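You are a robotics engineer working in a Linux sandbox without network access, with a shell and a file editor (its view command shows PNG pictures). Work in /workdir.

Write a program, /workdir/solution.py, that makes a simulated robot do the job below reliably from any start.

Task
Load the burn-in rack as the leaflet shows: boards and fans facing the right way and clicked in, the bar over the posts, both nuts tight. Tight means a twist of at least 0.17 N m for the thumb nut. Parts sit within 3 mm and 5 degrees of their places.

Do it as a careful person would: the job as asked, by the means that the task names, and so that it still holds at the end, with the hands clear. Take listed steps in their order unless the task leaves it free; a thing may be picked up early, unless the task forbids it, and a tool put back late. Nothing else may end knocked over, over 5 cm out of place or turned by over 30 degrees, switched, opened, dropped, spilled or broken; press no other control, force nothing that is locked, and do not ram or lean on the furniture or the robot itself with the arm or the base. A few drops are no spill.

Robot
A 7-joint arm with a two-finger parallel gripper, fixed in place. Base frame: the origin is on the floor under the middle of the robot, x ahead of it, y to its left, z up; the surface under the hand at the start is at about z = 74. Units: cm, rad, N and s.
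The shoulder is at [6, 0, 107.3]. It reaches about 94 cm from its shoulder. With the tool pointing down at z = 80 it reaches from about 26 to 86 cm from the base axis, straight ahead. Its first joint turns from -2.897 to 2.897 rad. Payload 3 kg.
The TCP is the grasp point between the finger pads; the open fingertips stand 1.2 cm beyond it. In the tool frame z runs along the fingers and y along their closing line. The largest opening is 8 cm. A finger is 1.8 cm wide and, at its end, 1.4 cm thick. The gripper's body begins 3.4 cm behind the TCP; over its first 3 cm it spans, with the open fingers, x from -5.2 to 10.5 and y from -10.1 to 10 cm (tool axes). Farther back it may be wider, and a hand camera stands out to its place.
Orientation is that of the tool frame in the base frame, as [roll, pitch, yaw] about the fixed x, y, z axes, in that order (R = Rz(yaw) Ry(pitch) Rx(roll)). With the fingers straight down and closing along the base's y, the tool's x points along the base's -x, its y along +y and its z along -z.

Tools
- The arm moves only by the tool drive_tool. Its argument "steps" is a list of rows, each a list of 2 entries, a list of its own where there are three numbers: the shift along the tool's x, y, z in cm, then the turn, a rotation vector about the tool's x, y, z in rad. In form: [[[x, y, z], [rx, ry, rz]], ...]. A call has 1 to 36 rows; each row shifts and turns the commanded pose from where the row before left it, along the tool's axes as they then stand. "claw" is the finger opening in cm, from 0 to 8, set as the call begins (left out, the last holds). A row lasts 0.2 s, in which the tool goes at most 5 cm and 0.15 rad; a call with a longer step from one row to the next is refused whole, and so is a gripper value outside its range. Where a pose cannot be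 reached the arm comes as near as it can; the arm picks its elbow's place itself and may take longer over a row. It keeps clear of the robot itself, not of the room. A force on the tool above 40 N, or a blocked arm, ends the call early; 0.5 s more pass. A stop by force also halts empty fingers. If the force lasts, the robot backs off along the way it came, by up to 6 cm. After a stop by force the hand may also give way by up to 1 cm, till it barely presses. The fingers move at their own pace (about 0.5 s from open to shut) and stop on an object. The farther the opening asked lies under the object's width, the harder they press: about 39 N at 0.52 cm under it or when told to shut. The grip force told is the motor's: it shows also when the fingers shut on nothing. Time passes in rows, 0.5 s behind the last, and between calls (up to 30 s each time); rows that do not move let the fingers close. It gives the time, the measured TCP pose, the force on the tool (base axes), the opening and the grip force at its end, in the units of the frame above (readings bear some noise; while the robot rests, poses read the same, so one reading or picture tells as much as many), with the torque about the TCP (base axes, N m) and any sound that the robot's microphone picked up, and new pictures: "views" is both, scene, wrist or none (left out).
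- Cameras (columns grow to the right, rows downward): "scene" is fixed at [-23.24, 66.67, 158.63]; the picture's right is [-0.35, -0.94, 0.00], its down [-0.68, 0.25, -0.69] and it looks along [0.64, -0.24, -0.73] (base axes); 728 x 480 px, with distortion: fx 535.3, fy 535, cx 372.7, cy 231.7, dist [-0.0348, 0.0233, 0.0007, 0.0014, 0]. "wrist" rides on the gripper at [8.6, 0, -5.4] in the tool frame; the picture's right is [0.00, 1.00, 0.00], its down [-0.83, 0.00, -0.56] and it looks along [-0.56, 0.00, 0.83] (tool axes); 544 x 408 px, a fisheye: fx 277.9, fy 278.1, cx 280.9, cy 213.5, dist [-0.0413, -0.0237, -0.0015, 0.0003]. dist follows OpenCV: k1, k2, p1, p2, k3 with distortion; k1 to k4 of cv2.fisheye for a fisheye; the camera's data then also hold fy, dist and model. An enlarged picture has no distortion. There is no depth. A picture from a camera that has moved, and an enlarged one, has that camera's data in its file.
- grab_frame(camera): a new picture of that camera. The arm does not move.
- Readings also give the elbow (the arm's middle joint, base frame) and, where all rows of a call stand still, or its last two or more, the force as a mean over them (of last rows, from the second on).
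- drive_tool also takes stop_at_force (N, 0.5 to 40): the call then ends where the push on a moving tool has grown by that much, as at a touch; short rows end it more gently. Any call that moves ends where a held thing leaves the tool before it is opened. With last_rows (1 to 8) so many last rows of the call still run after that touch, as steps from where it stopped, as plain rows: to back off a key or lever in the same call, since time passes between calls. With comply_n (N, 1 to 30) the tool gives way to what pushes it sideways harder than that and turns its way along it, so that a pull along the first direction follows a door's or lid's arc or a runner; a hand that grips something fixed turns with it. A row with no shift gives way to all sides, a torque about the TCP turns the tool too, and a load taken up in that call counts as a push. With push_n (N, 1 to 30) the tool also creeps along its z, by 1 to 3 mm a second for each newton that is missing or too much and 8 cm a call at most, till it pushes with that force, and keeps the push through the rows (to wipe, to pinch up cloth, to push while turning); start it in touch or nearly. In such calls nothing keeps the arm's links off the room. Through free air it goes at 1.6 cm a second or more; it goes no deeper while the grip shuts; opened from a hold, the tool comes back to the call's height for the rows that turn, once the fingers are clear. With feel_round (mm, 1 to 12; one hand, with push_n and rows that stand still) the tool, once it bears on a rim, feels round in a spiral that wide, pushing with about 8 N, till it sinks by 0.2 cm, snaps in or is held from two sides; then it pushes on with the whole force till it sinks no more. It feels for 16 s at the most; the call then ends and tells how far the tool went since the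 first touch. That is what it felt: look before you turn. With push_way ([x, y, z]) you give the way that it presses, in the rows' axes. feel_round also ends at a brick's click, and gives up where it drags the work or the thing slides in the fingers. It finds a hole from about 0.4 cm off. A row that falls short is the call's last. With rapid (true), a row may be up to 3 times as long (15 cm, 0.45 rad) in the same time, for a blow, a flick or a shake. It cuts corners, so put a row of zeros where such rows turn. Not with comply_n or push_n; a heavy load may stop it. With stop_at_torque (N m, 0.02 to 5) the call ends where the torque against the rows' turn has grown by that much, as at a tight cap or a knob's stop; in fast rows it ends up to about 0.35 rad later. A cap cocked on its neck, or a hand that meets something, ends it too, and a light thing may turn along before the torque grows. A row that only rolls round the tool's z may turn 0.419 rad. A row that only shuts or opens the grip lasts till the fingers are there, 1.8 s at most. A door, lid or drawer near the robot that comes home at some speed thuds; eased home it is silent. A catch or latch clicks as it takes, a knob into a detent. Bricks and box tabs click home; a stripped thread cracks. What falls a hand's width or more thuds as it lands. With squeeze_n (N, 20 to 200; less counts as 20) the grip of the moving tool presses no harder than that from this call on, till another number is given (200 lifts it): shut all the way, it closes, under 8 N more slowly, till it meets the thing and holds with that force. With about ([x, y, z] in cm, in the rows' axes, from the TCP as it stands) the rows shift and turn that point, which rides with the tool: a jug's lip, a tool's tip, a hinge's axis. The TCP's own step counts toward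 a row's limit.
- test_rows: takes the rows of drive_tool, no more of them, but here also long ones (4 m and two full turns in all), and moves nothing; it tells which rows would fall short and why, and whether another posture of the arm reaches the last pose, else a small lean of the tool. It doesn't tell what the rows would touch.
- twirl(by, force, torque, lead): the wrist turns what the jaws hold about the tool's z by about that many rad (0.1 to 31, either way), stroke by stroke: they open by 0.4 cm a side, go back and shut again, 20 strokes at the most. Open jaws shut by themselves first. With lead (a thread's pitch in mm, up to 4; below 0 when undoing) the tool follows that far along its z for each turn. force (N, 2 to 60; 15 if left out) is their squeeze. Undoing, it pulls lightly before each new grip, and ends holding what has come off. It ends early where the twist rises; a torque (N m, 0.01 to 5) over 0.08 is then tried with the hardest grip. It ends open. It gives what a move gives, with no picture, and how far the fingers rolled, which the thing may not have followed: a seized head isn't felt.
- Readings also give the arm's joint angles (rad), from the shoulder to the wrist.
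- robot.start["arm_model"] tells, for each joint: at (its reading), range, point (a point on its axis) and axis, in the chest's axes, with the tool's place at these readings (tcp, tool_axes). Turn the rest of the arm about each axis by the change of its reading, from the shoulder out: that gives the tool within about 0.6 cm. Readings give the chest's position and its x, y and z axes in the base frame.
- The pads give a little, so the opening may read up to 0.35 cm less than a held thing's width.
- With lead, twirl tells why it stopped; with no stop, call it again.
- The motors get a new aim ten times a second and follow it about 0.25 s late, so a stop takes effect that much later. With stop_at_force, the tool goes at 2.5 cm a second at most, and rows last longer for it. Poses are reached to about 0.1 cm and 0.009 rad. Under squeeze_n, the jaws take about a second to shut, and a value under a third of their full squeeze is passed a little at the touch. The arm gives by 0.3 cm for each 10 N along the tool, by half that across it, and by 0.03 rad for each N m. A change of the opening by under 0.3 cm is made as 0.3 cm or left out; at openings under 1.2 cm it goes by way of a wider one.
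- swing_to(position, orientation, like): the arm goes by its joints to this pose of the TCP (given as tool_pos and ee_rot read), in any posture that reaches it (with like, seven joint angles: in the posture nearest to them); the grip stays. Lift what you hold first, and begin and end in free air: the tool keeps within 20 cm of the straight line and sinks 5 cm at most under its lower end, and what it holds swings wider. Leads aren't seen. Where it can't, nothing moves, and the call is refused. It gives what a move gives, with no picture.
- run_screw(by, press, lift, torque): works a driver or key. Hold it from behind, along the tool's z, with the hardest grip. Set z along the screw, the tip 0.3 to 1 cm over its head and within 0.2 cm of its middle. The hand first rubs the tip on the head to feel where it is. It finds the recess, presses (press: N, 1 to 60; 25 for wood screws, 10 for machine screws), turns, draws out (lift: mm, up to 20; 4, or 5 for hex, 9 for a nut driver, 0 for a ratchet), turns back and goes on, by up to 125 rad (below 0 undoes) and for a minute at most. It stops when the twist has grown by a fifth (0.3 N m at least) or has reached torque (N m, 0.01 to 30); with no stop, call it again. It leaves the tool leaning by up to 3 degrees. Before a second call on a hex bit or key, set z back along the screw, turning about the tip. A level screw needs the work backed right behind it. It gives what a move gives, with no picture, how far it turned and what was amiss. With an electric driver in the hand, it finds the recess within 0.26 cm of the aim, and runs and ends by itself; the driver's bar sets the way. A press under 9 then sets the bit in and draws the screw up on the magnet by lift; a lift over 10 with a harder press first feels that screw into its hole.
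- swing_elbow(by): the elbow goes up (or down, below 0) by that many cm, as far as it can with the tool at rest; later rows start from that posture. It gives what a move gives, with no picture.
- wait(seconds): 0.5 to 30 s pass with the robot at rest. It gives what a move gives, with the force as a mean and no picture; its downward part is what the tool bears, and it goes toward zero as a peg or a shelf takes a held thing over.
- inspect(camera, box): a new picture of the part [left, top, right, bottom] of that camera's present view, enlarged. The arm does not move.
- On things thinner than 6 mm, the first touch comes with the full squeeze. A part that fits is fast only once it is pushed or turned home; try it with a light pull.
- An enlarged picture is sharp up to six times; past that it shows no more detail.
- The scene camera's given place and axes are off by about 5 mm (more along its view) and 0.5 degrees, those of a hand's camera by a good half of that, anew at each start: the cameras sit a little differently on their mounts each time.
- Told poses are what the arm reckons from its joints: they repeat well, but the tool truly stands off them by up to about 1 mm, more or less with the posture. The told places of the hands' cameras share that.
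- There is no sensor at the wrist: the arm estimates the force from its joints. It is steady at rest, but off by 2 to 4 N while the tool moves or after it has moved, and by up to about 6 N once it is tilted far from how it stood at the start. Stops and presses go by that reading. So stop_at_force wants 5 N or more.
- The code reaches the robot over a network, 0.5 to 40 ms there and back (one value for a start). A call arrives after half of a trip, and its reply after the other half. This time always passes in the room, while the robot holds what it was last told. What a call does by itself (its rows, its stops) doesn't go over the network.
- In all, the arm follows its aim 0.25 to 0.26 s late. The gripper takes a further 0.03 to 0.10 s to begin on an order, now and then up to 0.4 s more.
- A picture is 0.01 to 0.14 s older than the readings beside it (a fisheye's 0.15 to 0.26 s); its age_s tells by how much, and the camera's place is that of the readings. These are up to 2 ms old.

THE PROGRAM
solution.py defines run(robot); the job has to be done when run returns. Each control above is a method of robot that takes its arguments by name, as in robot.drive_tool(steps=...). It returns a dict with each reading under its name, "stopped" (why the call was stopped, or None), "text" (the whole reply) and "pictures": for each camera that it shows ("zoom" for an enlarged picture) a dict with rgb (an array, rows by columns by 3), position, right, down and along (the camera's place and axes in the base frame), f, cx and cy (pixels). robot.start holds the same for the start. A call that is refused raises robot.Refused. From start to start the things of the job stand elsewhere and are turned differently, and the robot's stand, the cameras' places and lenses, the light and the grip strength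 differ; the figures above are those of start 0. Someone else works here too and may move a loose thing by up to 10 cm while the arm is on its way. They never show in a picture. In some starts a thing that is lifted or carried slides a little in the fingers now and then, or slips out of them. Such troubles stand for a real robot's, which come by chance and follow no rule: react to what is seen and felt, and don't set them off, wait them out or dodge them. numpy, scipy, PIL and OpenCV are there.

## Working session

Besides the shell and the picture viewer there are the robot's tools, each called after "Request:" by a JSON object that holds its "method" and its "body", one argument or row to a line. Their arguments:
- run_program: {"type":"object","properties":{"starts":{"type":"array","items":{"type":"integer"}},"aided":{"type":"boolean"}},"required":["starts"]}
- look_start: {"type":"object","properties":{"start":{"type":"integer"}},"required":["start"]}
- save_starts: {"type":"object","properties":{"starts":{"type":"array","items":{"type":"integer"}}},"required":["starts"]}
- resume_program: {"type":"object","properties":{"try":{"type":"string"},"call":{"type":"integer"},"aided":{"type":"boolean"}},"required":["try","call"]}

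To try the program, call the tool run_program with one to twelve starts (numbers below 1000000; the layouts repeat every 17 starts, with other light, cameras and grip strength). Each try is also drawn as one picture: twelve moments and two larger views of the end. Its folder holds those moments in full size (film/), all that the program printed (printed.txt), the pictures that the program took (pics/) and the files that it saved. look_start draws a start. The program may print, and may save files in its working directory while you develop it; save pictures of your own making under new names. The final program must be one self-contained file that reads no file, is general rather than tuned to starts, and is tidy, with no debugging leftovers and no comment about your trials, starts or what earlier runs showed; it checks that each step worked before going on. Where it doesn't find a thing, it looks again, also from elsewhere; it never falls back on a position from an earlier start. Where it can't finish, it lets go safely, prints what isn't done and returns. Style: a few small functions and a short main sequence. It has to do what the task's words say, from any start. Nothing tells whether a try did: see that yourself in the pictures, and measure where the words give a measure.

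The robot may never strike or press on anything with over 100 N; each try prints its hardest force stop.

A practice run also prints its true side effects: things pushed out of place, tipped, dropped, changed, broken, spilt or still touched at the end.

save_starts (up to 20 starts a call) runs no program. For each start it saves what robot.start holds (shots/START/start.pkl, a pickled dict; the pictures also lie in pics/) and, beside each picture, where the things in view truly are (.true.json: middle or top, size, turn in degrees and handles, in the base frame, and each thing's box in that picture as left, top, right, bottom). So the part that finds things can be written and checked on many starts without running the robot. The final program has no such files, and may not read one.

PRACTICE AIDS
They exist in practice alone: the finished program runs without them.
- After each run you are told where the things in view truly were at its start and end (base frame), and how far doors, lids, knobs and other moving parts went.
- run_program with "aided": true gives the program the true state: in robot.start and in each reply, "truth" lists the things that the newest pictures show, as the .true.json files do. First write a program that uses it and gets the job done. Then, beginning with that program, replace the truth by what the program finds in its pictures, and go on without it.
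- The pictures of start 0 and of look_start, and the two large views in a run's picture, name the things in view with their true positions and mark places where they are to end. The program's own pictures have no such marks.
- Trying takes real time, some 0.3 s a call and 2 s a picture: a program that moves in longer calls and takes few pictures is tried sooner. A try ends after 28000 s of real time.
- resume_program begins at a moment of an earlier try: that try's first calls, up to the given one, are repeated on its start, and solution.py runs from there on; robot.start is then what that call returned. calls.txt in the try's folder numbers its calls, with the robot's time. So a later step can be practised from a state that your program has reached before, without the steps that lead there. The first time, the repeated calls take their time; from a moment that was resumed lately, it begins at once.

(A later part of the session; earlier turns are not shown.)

View /workdir/runs/040_start155/film.png

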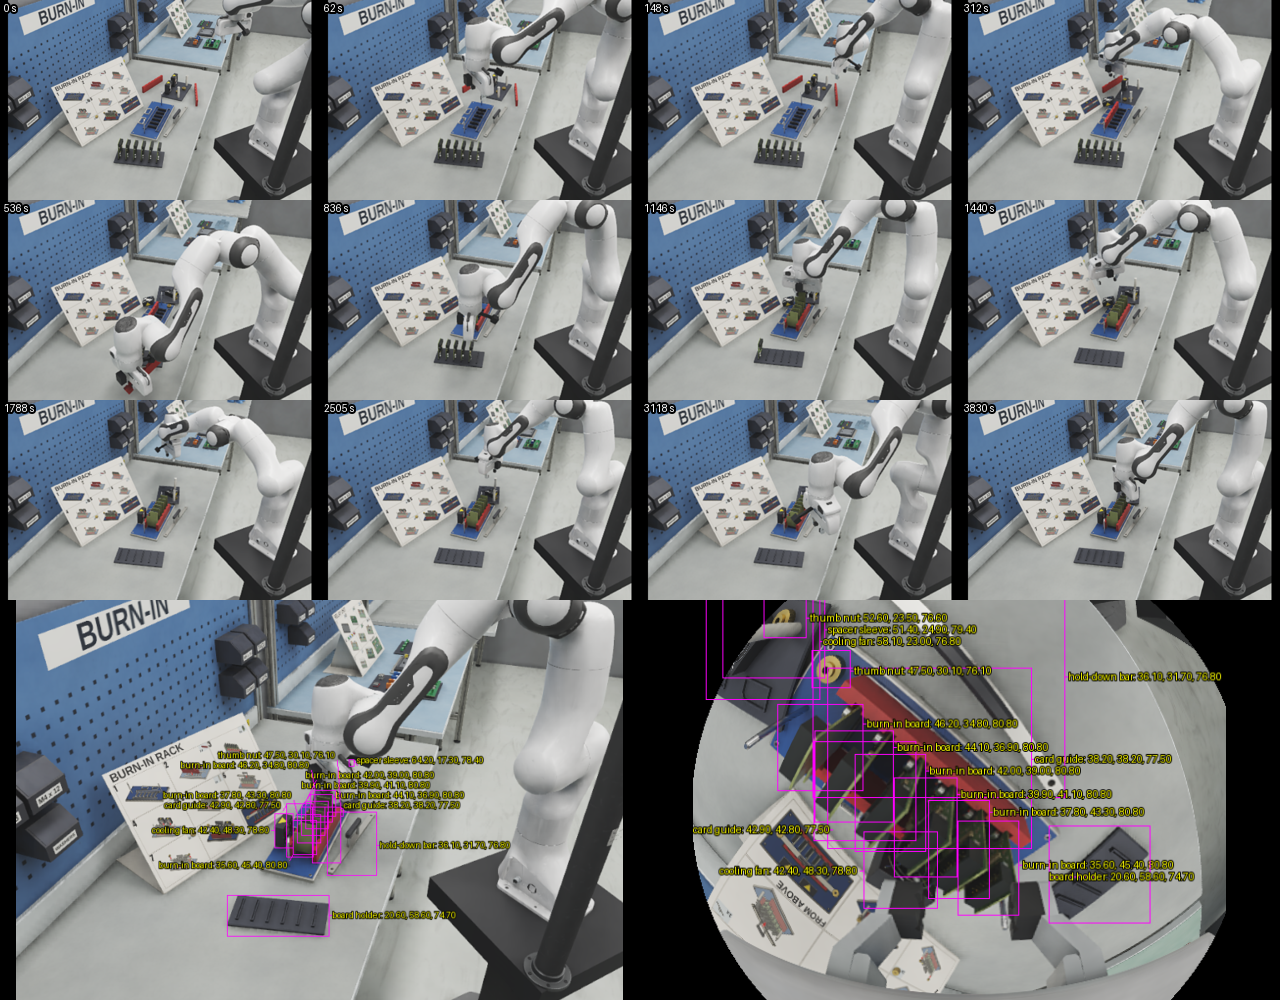

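```bash
cd /workdir && sed -n 604,765p solution.py; sed -n 985,1260p solution.py
```

```text
class Trouble(Exception):
    """A step did not work."""


def line(A, B, stride):
    """Poses from A straight to B, at most a stride apart."""
    step = inv(A) @ B
    count = int(max(norm(step[:3, 3]) / stride, norm(rotvec(step)) / min(0.1, 0.1 * stride))) + 1
    return [A @ pose(step[:3, 3] * k, rotvec(step) * k) for k in np.arange(1, count + 1) / count]


def along(poses, stride):
    return [T for A, B in zip(poses, poses[1:]) for T in line(A, B, stride)]


def camera_pose(picture):
    T = pose(picture["position"])
    T[:3, :3] = Rotation.from_matrix(np.c_[picture["right"], picture["down"], picture["along"]]).as_matrix()
    return T


def balanced(rgb, gain):
    return np.uint8((rgb * gain).clip(1, 255))


def white_balance(rgb):
    """The gain that gives the bench, the commonest light grey in a picture, its usual colour."""
    colours = rgb.reshape(-1, 3)[::7]
    tones = tone(colours)
    grey = (abs(tones[:, :2]) < 0.25).all(1) & (tones[:, 2] > np.percentile(tones[:, 2], 90) - 0.6)
    return COLOURS[BENCH] / np.median(colours[grey], 0)


class Arm:
    def __init__(self, robot):
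        self.robot, self.model = robot, {key: np.array(value) for key, value in robot.start["arm_model"].items()}
        self.chest = np.array(robot.start["chest position"])
        self.shoulder = self.chest + self.model["point"][0]
        self.clicks = 0
        self.note(robot.start)
        self.lens = robot.start["pictures"]["wrist"]
        self.mount, self.mount_error, self.gain = inv(self.T) @ camera_pose(self.lens), np.eye(4), None

    def note(self, reply):
        self.T = pose(reply["tool_pos"], Rotation.from_euler("xyz", reply["ee_rot"]).as_rotvec())
        self.opening, self.twist = reply["opening"], reply["moment"][2]
        self.stopped, self.joints = reply["stopped"], reply["joint angles"]
        self.clicks += "snap" in str(reply.get("heard"))
        return reply

    def polar(self, T):
        """A pose as bearing, radius and height about the shoulder, the tool's lean (two numbers) and its spin."""
        offset = T[:3, 3] - self.shoulder
        local = rot("z", -heading(offset)) @ T @ DOWN
        axis = np.cross((0, 0, 1), local[:3, 2])
        lean = axis / max(norm(axis), 1e-9) * np.radians(tilt(local))
        spin = (heading((pose(turn=-lean) @ local)[:3, 0]) + 135) % 360 - 135
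        return np.array([heading(offset), norm(offset[:2]), offset[2], *lean[:2], spin])

    def from_polar(self, values):
        bearing, radius, height, lean_x, lean_y, spin = values
        return (pose(self.shoulder) @ rot("z", bearing) @ pose((radius, 0, height), (lean_x, lean_y, 0))
                @ rot("z", spin) @ DOWN)

    def arc(self, A, B, stride, least=1):
        """Poses from A round the robot to B, the way that the last joint can go."""
        a, b = self.polar(A), self.polar(B)
        travel = norm(np.r_[np.radians(b[0] - a[0]) * max(a[1], b[1]), (b - a)[1:3]])
        turn = np.radians(abs(b[0] - a[0] + b[5] - a[5])) + norm((b - a)[3:5])
        count = int(1.5 * max(travel / stride, turn / 0.1)) + least
        return [self.from_polar(a + (b - a) * k * k * (3 - 2 * k)) for k in np.arange(1, count + 1) / count]

    def kinematics(self, joints):
        """For rows of joint angles: the tool's axes and place, and each joint's axis and place."""
        model, R, p = self.model, np.eye(3), np.zeros((len(joints), 3))
        axes, points = np.zeros((2, len(joints), 7, 3))
        for i in range(7):
            axes[:, i], points[:, i] = R @ model["axis"][i], R @ model["point"][i] + p
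            turn = Rotation.from_rotvec(axes[:, i] * (joints[:, i, None] - model["at"][i])).as_matrix()
            R, p = turn @ R, np.einsum("nij,nj->ni", turn, p - points[:, i]) + points[:, i]
        return R @ model["tool_axes"].T, R @ model["tcp"] + p + self.chest, axes, points + self.chest

    def reaches(self, poses, reserve=0.15):
        """Which poses the arm reaches, elbow up and this far off its limits, and where its wrist then is."""
        poses, low, high = np.array(poses), *(self.model["range"].T + [[0.03], [-0.03]])
        low[[2, 3, 4, 5]], high[[2, 4]] = (-0.65, 0.57, -1.75, -0.5), (0.65, 1.75)
        low, high = low + reserve, high - reserve
        joints = np.array([(np.radians(v[0]), 0.3, 0, 1.7, 0, 1.1, -np.radians(v[5])) for v in map(self.polar, poses)])
        for _ in range(25):
            R, p, axes, points = self.kinematics(joints)
            error = np.c_[(poses[:, :3, 3] - p) / 30, Rotation.from_matrix(poses[:, :3, :3] @ R.swapaxes(1, 2)).as_rotvec()]
            J = np.concatenate([np.cross(axes, p[:, None] - points) / 30, axes], 2) * np.array([1, 1, 0.3, 1, 1, 1, 1])[:, None]
            step = (J @ np.linalg.solve(J.swapaxes(1, 2) @ J + 0.002 * np.eye(6), error[..., None]))[..., 0]
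            joints = (joints + step.clip(-0.4, 0.4) * (1, 1, 0.3, 1, 1, 1, 1)).clip(low, high)
        return norm(error) < 0.004, points[:, 5]

    def follow(self, poses, rest=2, **options):
        """Drives through the poses, one a row; says whether it went all the way."""
        poses = along([self.T] + poses, 4.5)
        steps = [inv(A) @ B for A, B in zip([self.T] + poses, poses)]
        rows = [[step[:3, 3].tolist(), rotvec(step).tolist()] for step in steps] + STILL * rest
        for i in range(0, len(rows), 36):
            self.note(self.robot.drive_tool(steps=rows[i:i + 36], **options))
            if "left the tool" in str(self.stopped):
                raise Trouble("a part has slipped out of the fingers")
            if self.stopped:
                return False
        return True

    def go(self, poses):
        """Drives through the poses in free air, then brings the elbow back to the top."""
        if not self.follow(poses, 3):
            raise Trouble(self.stopped)
        if 0.3 < abs(self.joints[2]) < 1.5:
            self.note(self.robot.swing_elbow(by=20))

    def unwind(self):
        """Swings into the usual posture at the present pose."""
        bearing, *_, spin = np.radians(self.polar(self.T))
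        self.note(self.robot.swing_to(position=self.T[:3, 3].tolist(), like=[bearing, -0.2, 0, 2.2, 0, 1, -spin],
                                      orientation=Rotation.from_matrix(self.T[:3, :3]).as_euler("xyz").tolist()))

    def come_to_rest(self):
        for _ in range(8):
            before = self.T
            self.follow([], 1)
            if norm((self.T - before)[:3, 3]) < 0.025:
                break

    def settle(self, T, within=0.025):
        for _ in range(5):
            error = inv(self.T) @ T
            if norm(error[:3, 3]) + 8 * norm(rotvec(error)) < 2 * within:
                break
            self.follow(line(self.T, T, 0.5))

    def grip(self, opening, **options):
        self.follow([], 4, claw=float(opening), **options)

    def push(self, force, **options):
        """Presses straight down with this force."""
        self.follow([], 8, push_n=force, push_way=(-self.T[2, :3]).tolist(), **options)

    def look(self, point, radius):
        """An enlarged picture, by the hand's camera, of what lies within the radius of the point."""
        self.come_to_rest()
        local = apply(inv(self.T @ self.mount), point)
        off_axis = np.arctan2(norm(local[:2]), local[2])
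        middle = (self.lens["cx"], self.lens["cy"]) + self.lens["f"] * off_axis * local[:2] / (norm(local[:2]) + 1e-9)
        size = np.array(self.lens["rgb"].shape[1::-1]) - 1
        half = np.clip(self.lens["f"] * np.arctan(1.41 * radius / norm(local)) / 1.43, 35, 200)
        middle = middle.clip(half, size - half)
        picture = self.robot.inspect(camera="wrist", box=[*(middle - half), *(middle + half)])["pictures"]["zoom"]
        if self.gain is None:
            self.gain = white_balance(picture["rgb"])
        hand = Thing("hand", blind_shape(round(self.opening, 1)), self.T)
        view = View(balanced(picture["rgb"], self.gain), picture["f"], (picture["cx"], picture["cy"]),
                    camera_pose(picture) @ self.mount_error, [hand])
        scale = min(1.0, SHARPEST * norm(local) / view.f)
        view = view.scaled(np.zeros(2), scale, np.int32(scale * view.size)) if scale < 0.9 else view
STATIONS = [[(-26, 0), (2, -5), (30, 0)], [(38, -8), (30, 16), (0, 12), (-30, 12), (-14, -12), (14, -12)]]


def raised(T, height):
    return shift(z=height) @ T


class Relief:
    """The heights of the bench and the things on it, on a grid."""
    STEP, COUNT = 0.3, 600

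    def __init__(self, things, middle):
        self.corner = middle[:2] - self.STEP * self.COUNT / 2
        grid = np.mgrid[:self.COUNT, :self.COUNT, :1].reshape(3, -1).T * self.STEP + (*self.corner, BENCH_Z)
        self.heights = np.float32(grid[:, 2])
        for thing in things:
            near = ((grid > thing.low) & (grid < thing.high))[:, :2].all(1)
            eye, points = raised(thing.T, 1000)[:3, 3], apply(thing.T, thing.shape.points)
            rays = grid[near] - eye
            depth, _ = thing.shape.cast(apply(inv(thing.T), eye), rays @ thing.T[:3, :3])
            self.heights[near] = np.maximum(self.heights[near], eye[2] + depth * rays[:, 2])
            np.maximum.at(self.heights, self.index(points), points[:, 2])

    def index(self, points):
        cells = np.int32((points[..., :2] - self.corner) / self.STEP + 0.5).clip(0, self.COUNT - 1)
        return cells[..., 0] * self.COUNT + cells[..., 1]

    def widened(self, margin):
        disc = cv2.getStructuringElement(cv2.MORPH_ELLIPSE, (2 * round(margin / self.STEP) + 1,) * 2)
        return cv2.dilate(self.heights.reshape(self.COUNT, -1), disc).ravel()


def underside(bodies):
    """The lowest point of the bodies' edges over each square cm."""
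    points = np.vstack([apply(body.T, body.shape.points) for body in bodies])
    points = points[np.argsort(points[:, 2])]
    return points[np.unique(np.floor(points[:, :2]) @ (1, 1000), return_index=True)[1]]


class Cell:
    """The arm, the things known to be on the bench, and the part in the hand (in the tool frame)."""

    def __init__(self, robot):
        self.arm, self.things, self.load, self.grasp = Arm(robot), [], None, None
        self.rack, self.leaflet, self.area, self.fixed, self.sightings = None, None, None, [], []
        self.seats, self.hunches, self.ghosts, self.tries, self.headroom = {}, [], [], Counter(), 27.0
        self.sure = SURE

    def besides(self, *things):
        return [thing for thing in self.things if thing not in things]

    def clearance(self, T, opening, obstacles, wrist=None, load=None):
        bodies = [Thing("hand", hand_shape(round(opening, 1)), T)]
        bodies += [Thing("wrist", WRIST, pose(wrist))] if wrist is not None else []
        bodies += [load.at(T @ load.T)] if load else []
        above = min(body.low[2] for body in bodies) - BENCH_Z - self.headroom
        return min([above] + [body.gap(thing) for body in bodies for thing in obstacles])

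    def passable(self, poses, margin, reserve=0.03):
        within, wrists = self.arm.reaches(poses, reserve)
        return within[within.argmax():].all() and all(
            self.clearance(T, self.arm.opening, self.things, wrist, self.load) > margin for T, wrist in zip(poses, wrists))

    def leeway(self, T):
        """The clearance that can be kept near this pose."""
        return min(0.6, self.clearance(T, self.arm.opening, self.things, load=self.load)) - 0.15

    def route(self, goal):
        """The lowest clear way to the goal: up, round the robot, and down; if need be, after a step aside."""
        arm, arriving = self.arm, max(self.leeway(goal), 0)
        leaving = min(self.leeway(arm.T), arriving)
        for (margin, reserve), step in product([(leaving, 0.03), (min(leaving, 0.1), -0.4)], SIDESTEPS):
            for rise in (0, 2, 4, 6, 8, 10, 13, 16, 20, 25, 30):
                level = min(arm.T[2, 3], goal[2, 3]) + rise
                A, B = (raised(T, max(0, level - T[2, 3])) for T in (step @ arm.T, goal))
                up, down = line(arm.T, step @ arm.T, 0.3) + line(step @ arm.T, A, 1.6), line(B, goal, 1.6)
                if not self.passable(down, arriving):
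                    return None
                if not self.passable(up + down[-1:], margin, reserve):
                    break
                if self.passable([A] + arm.arc(A, B, 2.2), 1.2):
                    return up + [A] + arm.arc(A, B, 4) + [B] + down
        return None

    def travel(self, goal):
        way = self.route(goal)
        if way is None:
            raise Trouble("there is no clear way for the hand")
        self.arm.go(way)

    def overhang(self, points):
        """How far each point lies outside the working area of the bench; below 0 inside."""
        local, (low, high) = apply(inv(self.rack.T), points), self.area
        return np.maximum(low - local, local - high)[..., :2].max(-1)

    def low_way(self, goal):
        """A way for the part in the hand on which it would not fall far, nor off the bench."""
        arm, relief, rng = self.arm, Relief(self.things, self.rack.middle), np.random.default_rng(0)
        poses = np.array([arm.T] + arm.arc(arm.T, goal, 2.5, 30))
        hand, (*maps, crowd) = hand_shape(round(arm.opening, 1)), map(relief.widened, (0.6, 1.8, 3.6))
        bodies = [[self.load.at(T @ self.load.T), Thing("hand", hand, T)] for T in poses]
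        bottoms, lows = [underside(pair) for pair in bodies], np.array([load.low[2] for load, _ in bodies])
        waves = np.sin(np.linspace(0, np.pi, len(poses))[:, None] * np.arange(1, 6)) / np.arange(1, 6) ** 1.3
        radii = np.r_[norm((poses[:, :3, 3] - arm.shoulder)[:, :2]), 40, 70]
        bends = np.zeros((1, 5, 3))
        for width in (12, 6, 3, 1.5, 0.7):
            bends = np.vstack([bends, rng.choice(bends, 400) + rng.normal(size=(400, 5, 3)) * (width, width, 0)])
            shifts = waves @ bends
            for k, points in enumerate(bottoms):
                index = relief.index(points + shifts[:, k, None])
                far = norm((poses[k] - poses[[0, -1]])[:, :2, 3] + shifts[:, k, None, :2]).min(1) > 4
                tight, wide = ((heights[index] - points[:, 2]).max(1) for heights in maps)
                shifts[:, k, 2] = np.maximum(np.where(far, wide, tight) + 1.3, BENCH_Z + 2 - lows[k])
            tops = cv2.erode(cv2.dilate(poses[:, 2, 3] + shifts[..., 2], np.ones((1, 7))), np.ones((1, 5)))
            shifts[..., 2] = tops - poses[:, 2, 3]
            shifts = np.pad(shifts, ((0, 0), (1, 1), (0, 0)))
            ways = np.pad(poses[:, :3, 3], ((1, 1), (0, 0)), "edge") + shifts
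            radius = norm((ways - arm.shoulder)[..., :2])
            harm = (2 + np.pad(lows, 1, "edge") + shifts[..., 2] - BENCH_Z + (self.overhang(ways) + 7).clip(0) ** 2 / 2
                    + 3 * abs(radius - radius.clip(radii.min(), radii.max())) + (radius - 70).clip(0)
                    + (crowd[relief.index(ways)] - BENCH_Z) * 7 / self.load.shape.radius)
            order = np.argsort((norm(np.diff(ways, axis=1)) * (harm[:, 1:] + harm[:, :-1])).sum(1))
            bends = bends[order[:12]]
        return along([arm.T] + [pose(step) @ T for step, T in zip(shifts[order[0], 1:], poses)] + [goal], 1.8)

    def carry(self, place):
        """Brings the part in the hand to this pose."""
        goal = place @ inv(self.load.T)
        way = self.low_way(goal)
        if self.passable(way, min(self.leeway(self.arm.T), max(self.leeway(goal), 0))):
            self.arm.go(way)
        else:
            self.travel(goal)

    def mind_posture(self):
        """If the upper arm has wound itself round, unwinds it high above the bench."""
        if abs(self.arm.joints[2]) > 1.2:
            self.travel(self.arm.from_polar((self.arm.polar(self.rack.T)[0], 42, 6, 0, 0, 40)))
            self.arm.unwind()

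    def vantages(self, point, distance):
        """Reachable poses from which the camera sees the point at this distance."""
        poses = []
        for yaw, pitch in product(range(0, 360, 30), (0, 15, 30)):
            T = rot("z", yaw) @ DOWN @ rot("y", pitch)
            camera = T @ self.arm.mount @ rot("x", 6)
            poses.append(pose(point - camera[:3, 3] - distance * camera[:3, 2]) @ T)
        return [T for T, within in zip(poses, self.arm.reaches(poses)[0]) if within]

    def tour(self, thing, distance, count):
        """Brings the camera to count places, well apart, with a good sight of the thing; stops at each."""
        arm, point, used = self.arm, thing.middle, []
        options = []
        for T in self.vantages(point, distance) + self.vantages(point, distance + 9):
            eye = (T @ arm.mount)[:3, 3]
            if self.clearance(T, arm.opening, self.things, load=self.load) > 1.3:
                side = (eye - point) / norm(eye - point)
                merit = 2 * in_sight(eye, thing, self.besides(thing)) - norm(eye - point) / 15 + 3 * min(norm(side[:2]), 0.3)
                options.append((T, side, merit))
        for _ in range(min(len(options), count + 8)):
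            if len(used) == count:
                break
            spin = arm.polar(arm.T)[5]
            options.sort(key=lambda o: o[2] - abs(arm.polar(o[0])[5] - spin) / 500
                         + 2 * min([0.55] + [norm(o[1] - side) for side in used]))
            T, side, _ = options.pop()
            way = self.route(T)
            if way:
                arm.go(way)
                used.append(side)
                yield

    def watch(self, thing, distance, radius, count=2):
        self.mind_posture()
        return [self.arm.look(thing.middle, radius) for _ in self.tour(thing, distance, count)]

    def calibrate(self, views):
        """Finds where the rack stands and how the camera sits on the hand from all views of the rack so far."""
        arm, rack = self.arm, self.rack
        marks = np.vstack([box(-14.6, 14.6, -4.6, 8.4, PLATE, PLATE)[:4], [(*post, POST_TOP) for post in POSTS]])
        for view in views:
            seen = rack.at(rack.T)
            share = fit(seen, [view], self.besides(rack), [1.2, 1.2, 0.3, 0.5, 0.5, 1.5])
            if share > 0.5:
                self.sightings.append((view.T @ inv(arm.mount_error), apply(inv(view.T) @ seen.T, marks)))
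        if len(self.sightings) < 2:
            raise Trouble("the hand's camera does not see the rack")
        level = shift(*rack.T[:2, 3], BENCH_Z) @ rot("z", heading(rack.T[:3, 0]))

        def errors(x):
            found = [x / (0.35, 0.35, 0.35, 0.006, 0.006, 0.006, 5, 5, 0.03, 0.0005, 0.0005, 1)]
            for camera, seen in self.sightings:
                local = apply(inv(camera @ pose(x[:3], x[3:6])) @ level @ pose(x[6:9], x[9:]), marks)
                found.append((local * seen[:, 2:] / local[:, 2:] - seen)[:, :2].ravel() / 0.06)
            return np.concatenate(found)

        x = least_squares(errors, np.zeros(12), loss="soft_l1", f_scale=2).x
        arm.mount_error, rack.T = pose(x[:3], x[3:6]), level @ pose(x[6:9], x[9:])

    def find_rack(self):
        """Finds the rack, roughly, by the fixed camera or else by the hand's."""
        arm = self.arm
        for bearing in (None, -30, 70, 20):
            if bearing is not None:
                self.travel(arm.from_polar((bearing, 45, 8, 0, 0, 0)))
            view = arm.look_from_outside() if bearing is None else arm.look(apply(arm.T, (-15, 0, 40)), 80)
            rack = search("rack", [view], patches("rack", [view], (35, 15), 55, []), [])
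            if rack:
                return rack
        raise Trouble("the rack was not found")

    def find_fixtures(self):
        """Finds the rack and the leaflet, keeping high above them."""
        arm, self.rack = self.arm, self.find_rack()
        self.things, wide, near = [self.rack], [], []
        for _ in self.tour(self.rack, 42, 4):
            wide.append(arm.look(self.rack.middle, 80))
            near.append(arm.look(self.rack.middle, 19))
        self.calibrate(near)
        share, self.leaflet = search_leaflet(wide, self.rack)
        if share < 0.35:
            raise Trouble("the leaflet was not found")
        self.things.append(self.leaflet)
        self.fixed = list(self.things)

    def missing(self):
        return [kind for kind, count in STOCK.items() for _ in range(count - sum(t.kind == kind for t in self.things))]

    def find(self, kind, views):
        """Searches the views for a thing in reach, but not under the leaflet or where it was twice seen in error."""
        leaflet = inv(self.leaflet.T)
        places = [place for place in patches(kind, views, self.rack.middle, 60, self.things)
                  if norm((place - self.arm.shoulder)[:2]) < 92 and not (abs(apply(leaflet, place)[:2] - (0, 12)) < 20).all()
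                  and sum(norm((place - ghost.middle)[:2]) < ghost.shape.radius for ghost in self.ghosts) < 2]
        hunches = [thing.at(thing.T) for thing in self.hunches if thing.kind == kind]
        thing = search(kind, views, [hunch.middle for hunch in hunches[:1]] + places, self.things, self.sure, hunches=hunches)
        if kind == "holder" and thing and thing.T[:3, 1] @ self.rack.T[:3, 1] < 0:
            thing.T = thing.T @ rot("z", 180)
        return thing

    def take_stock(self, views, doubted):
        """Forgets the doubted things that the views show to be gone, and searches them for all that is missing."""
        for thing in doubted:
            seen, sight = thing.at(thing.T), best_views(views, thing.middle, 3)
            if thing in self.things and len(sight) > 1:
                rating = rate(seen, sight, self.besides(thing))
                if rating < self.sure - 0.09:
                    self.things.remove(thing)
                elif rating > 0.55 and norm(seen.middle - thing.middle) > 0.3:
                    thing.T = seen.T
        if self.missing().count("board") == 6:
            full = self.find("full magazine", views)
            if full:
                self.things.append(Thing("magazine", SHAPES["magazine"], full.T))
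                self.things += [Thing("board", SHAPES["board"], full.T @ slot) for slot in MAGAZINE_SLOTS[::-1]]
        for kind in self.missing():
            self.things += filter(None, [self.find(kind, views)])

    def survey(self, near=None):
        """Finds the loose things from above, first near a place; while some are missing, looks from elsewhere."""
        self.headroom, views, doubted = 13.0, [], self.besides(*self.fixed)
        rounds = [[(apply(self.rack.T, (x, y, 1)), 40, 27, 2) for x, y in stations] for stations in STATIONS]
        for stations in ([[((*near[:2], BENCH_Z + 2), 30, 17, 3)]] if near is not None else []) + rounds:
            for point, distance, radius, count in stations:
                views += self.watch(Thing("place", WRIST, pose(point)), distance, radius, count)
            self.take_stock(views, doubted)
            if not self.missing() or not views:
                break
        self.headroom = 0.0
        if not views:
            raise Trouble("the hand cannot get a sight of the bench")
        if self.area is None:
            large = apply(inv(self.rack.T), np.vstack([thing.corners for thing in self.things if thing.shape.radius > 8]))
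            self.area = large.min(0) - (SIDE_ROOM, 0, 0), large.max(0) + (SIDE_ROOM, 0, 0)
```

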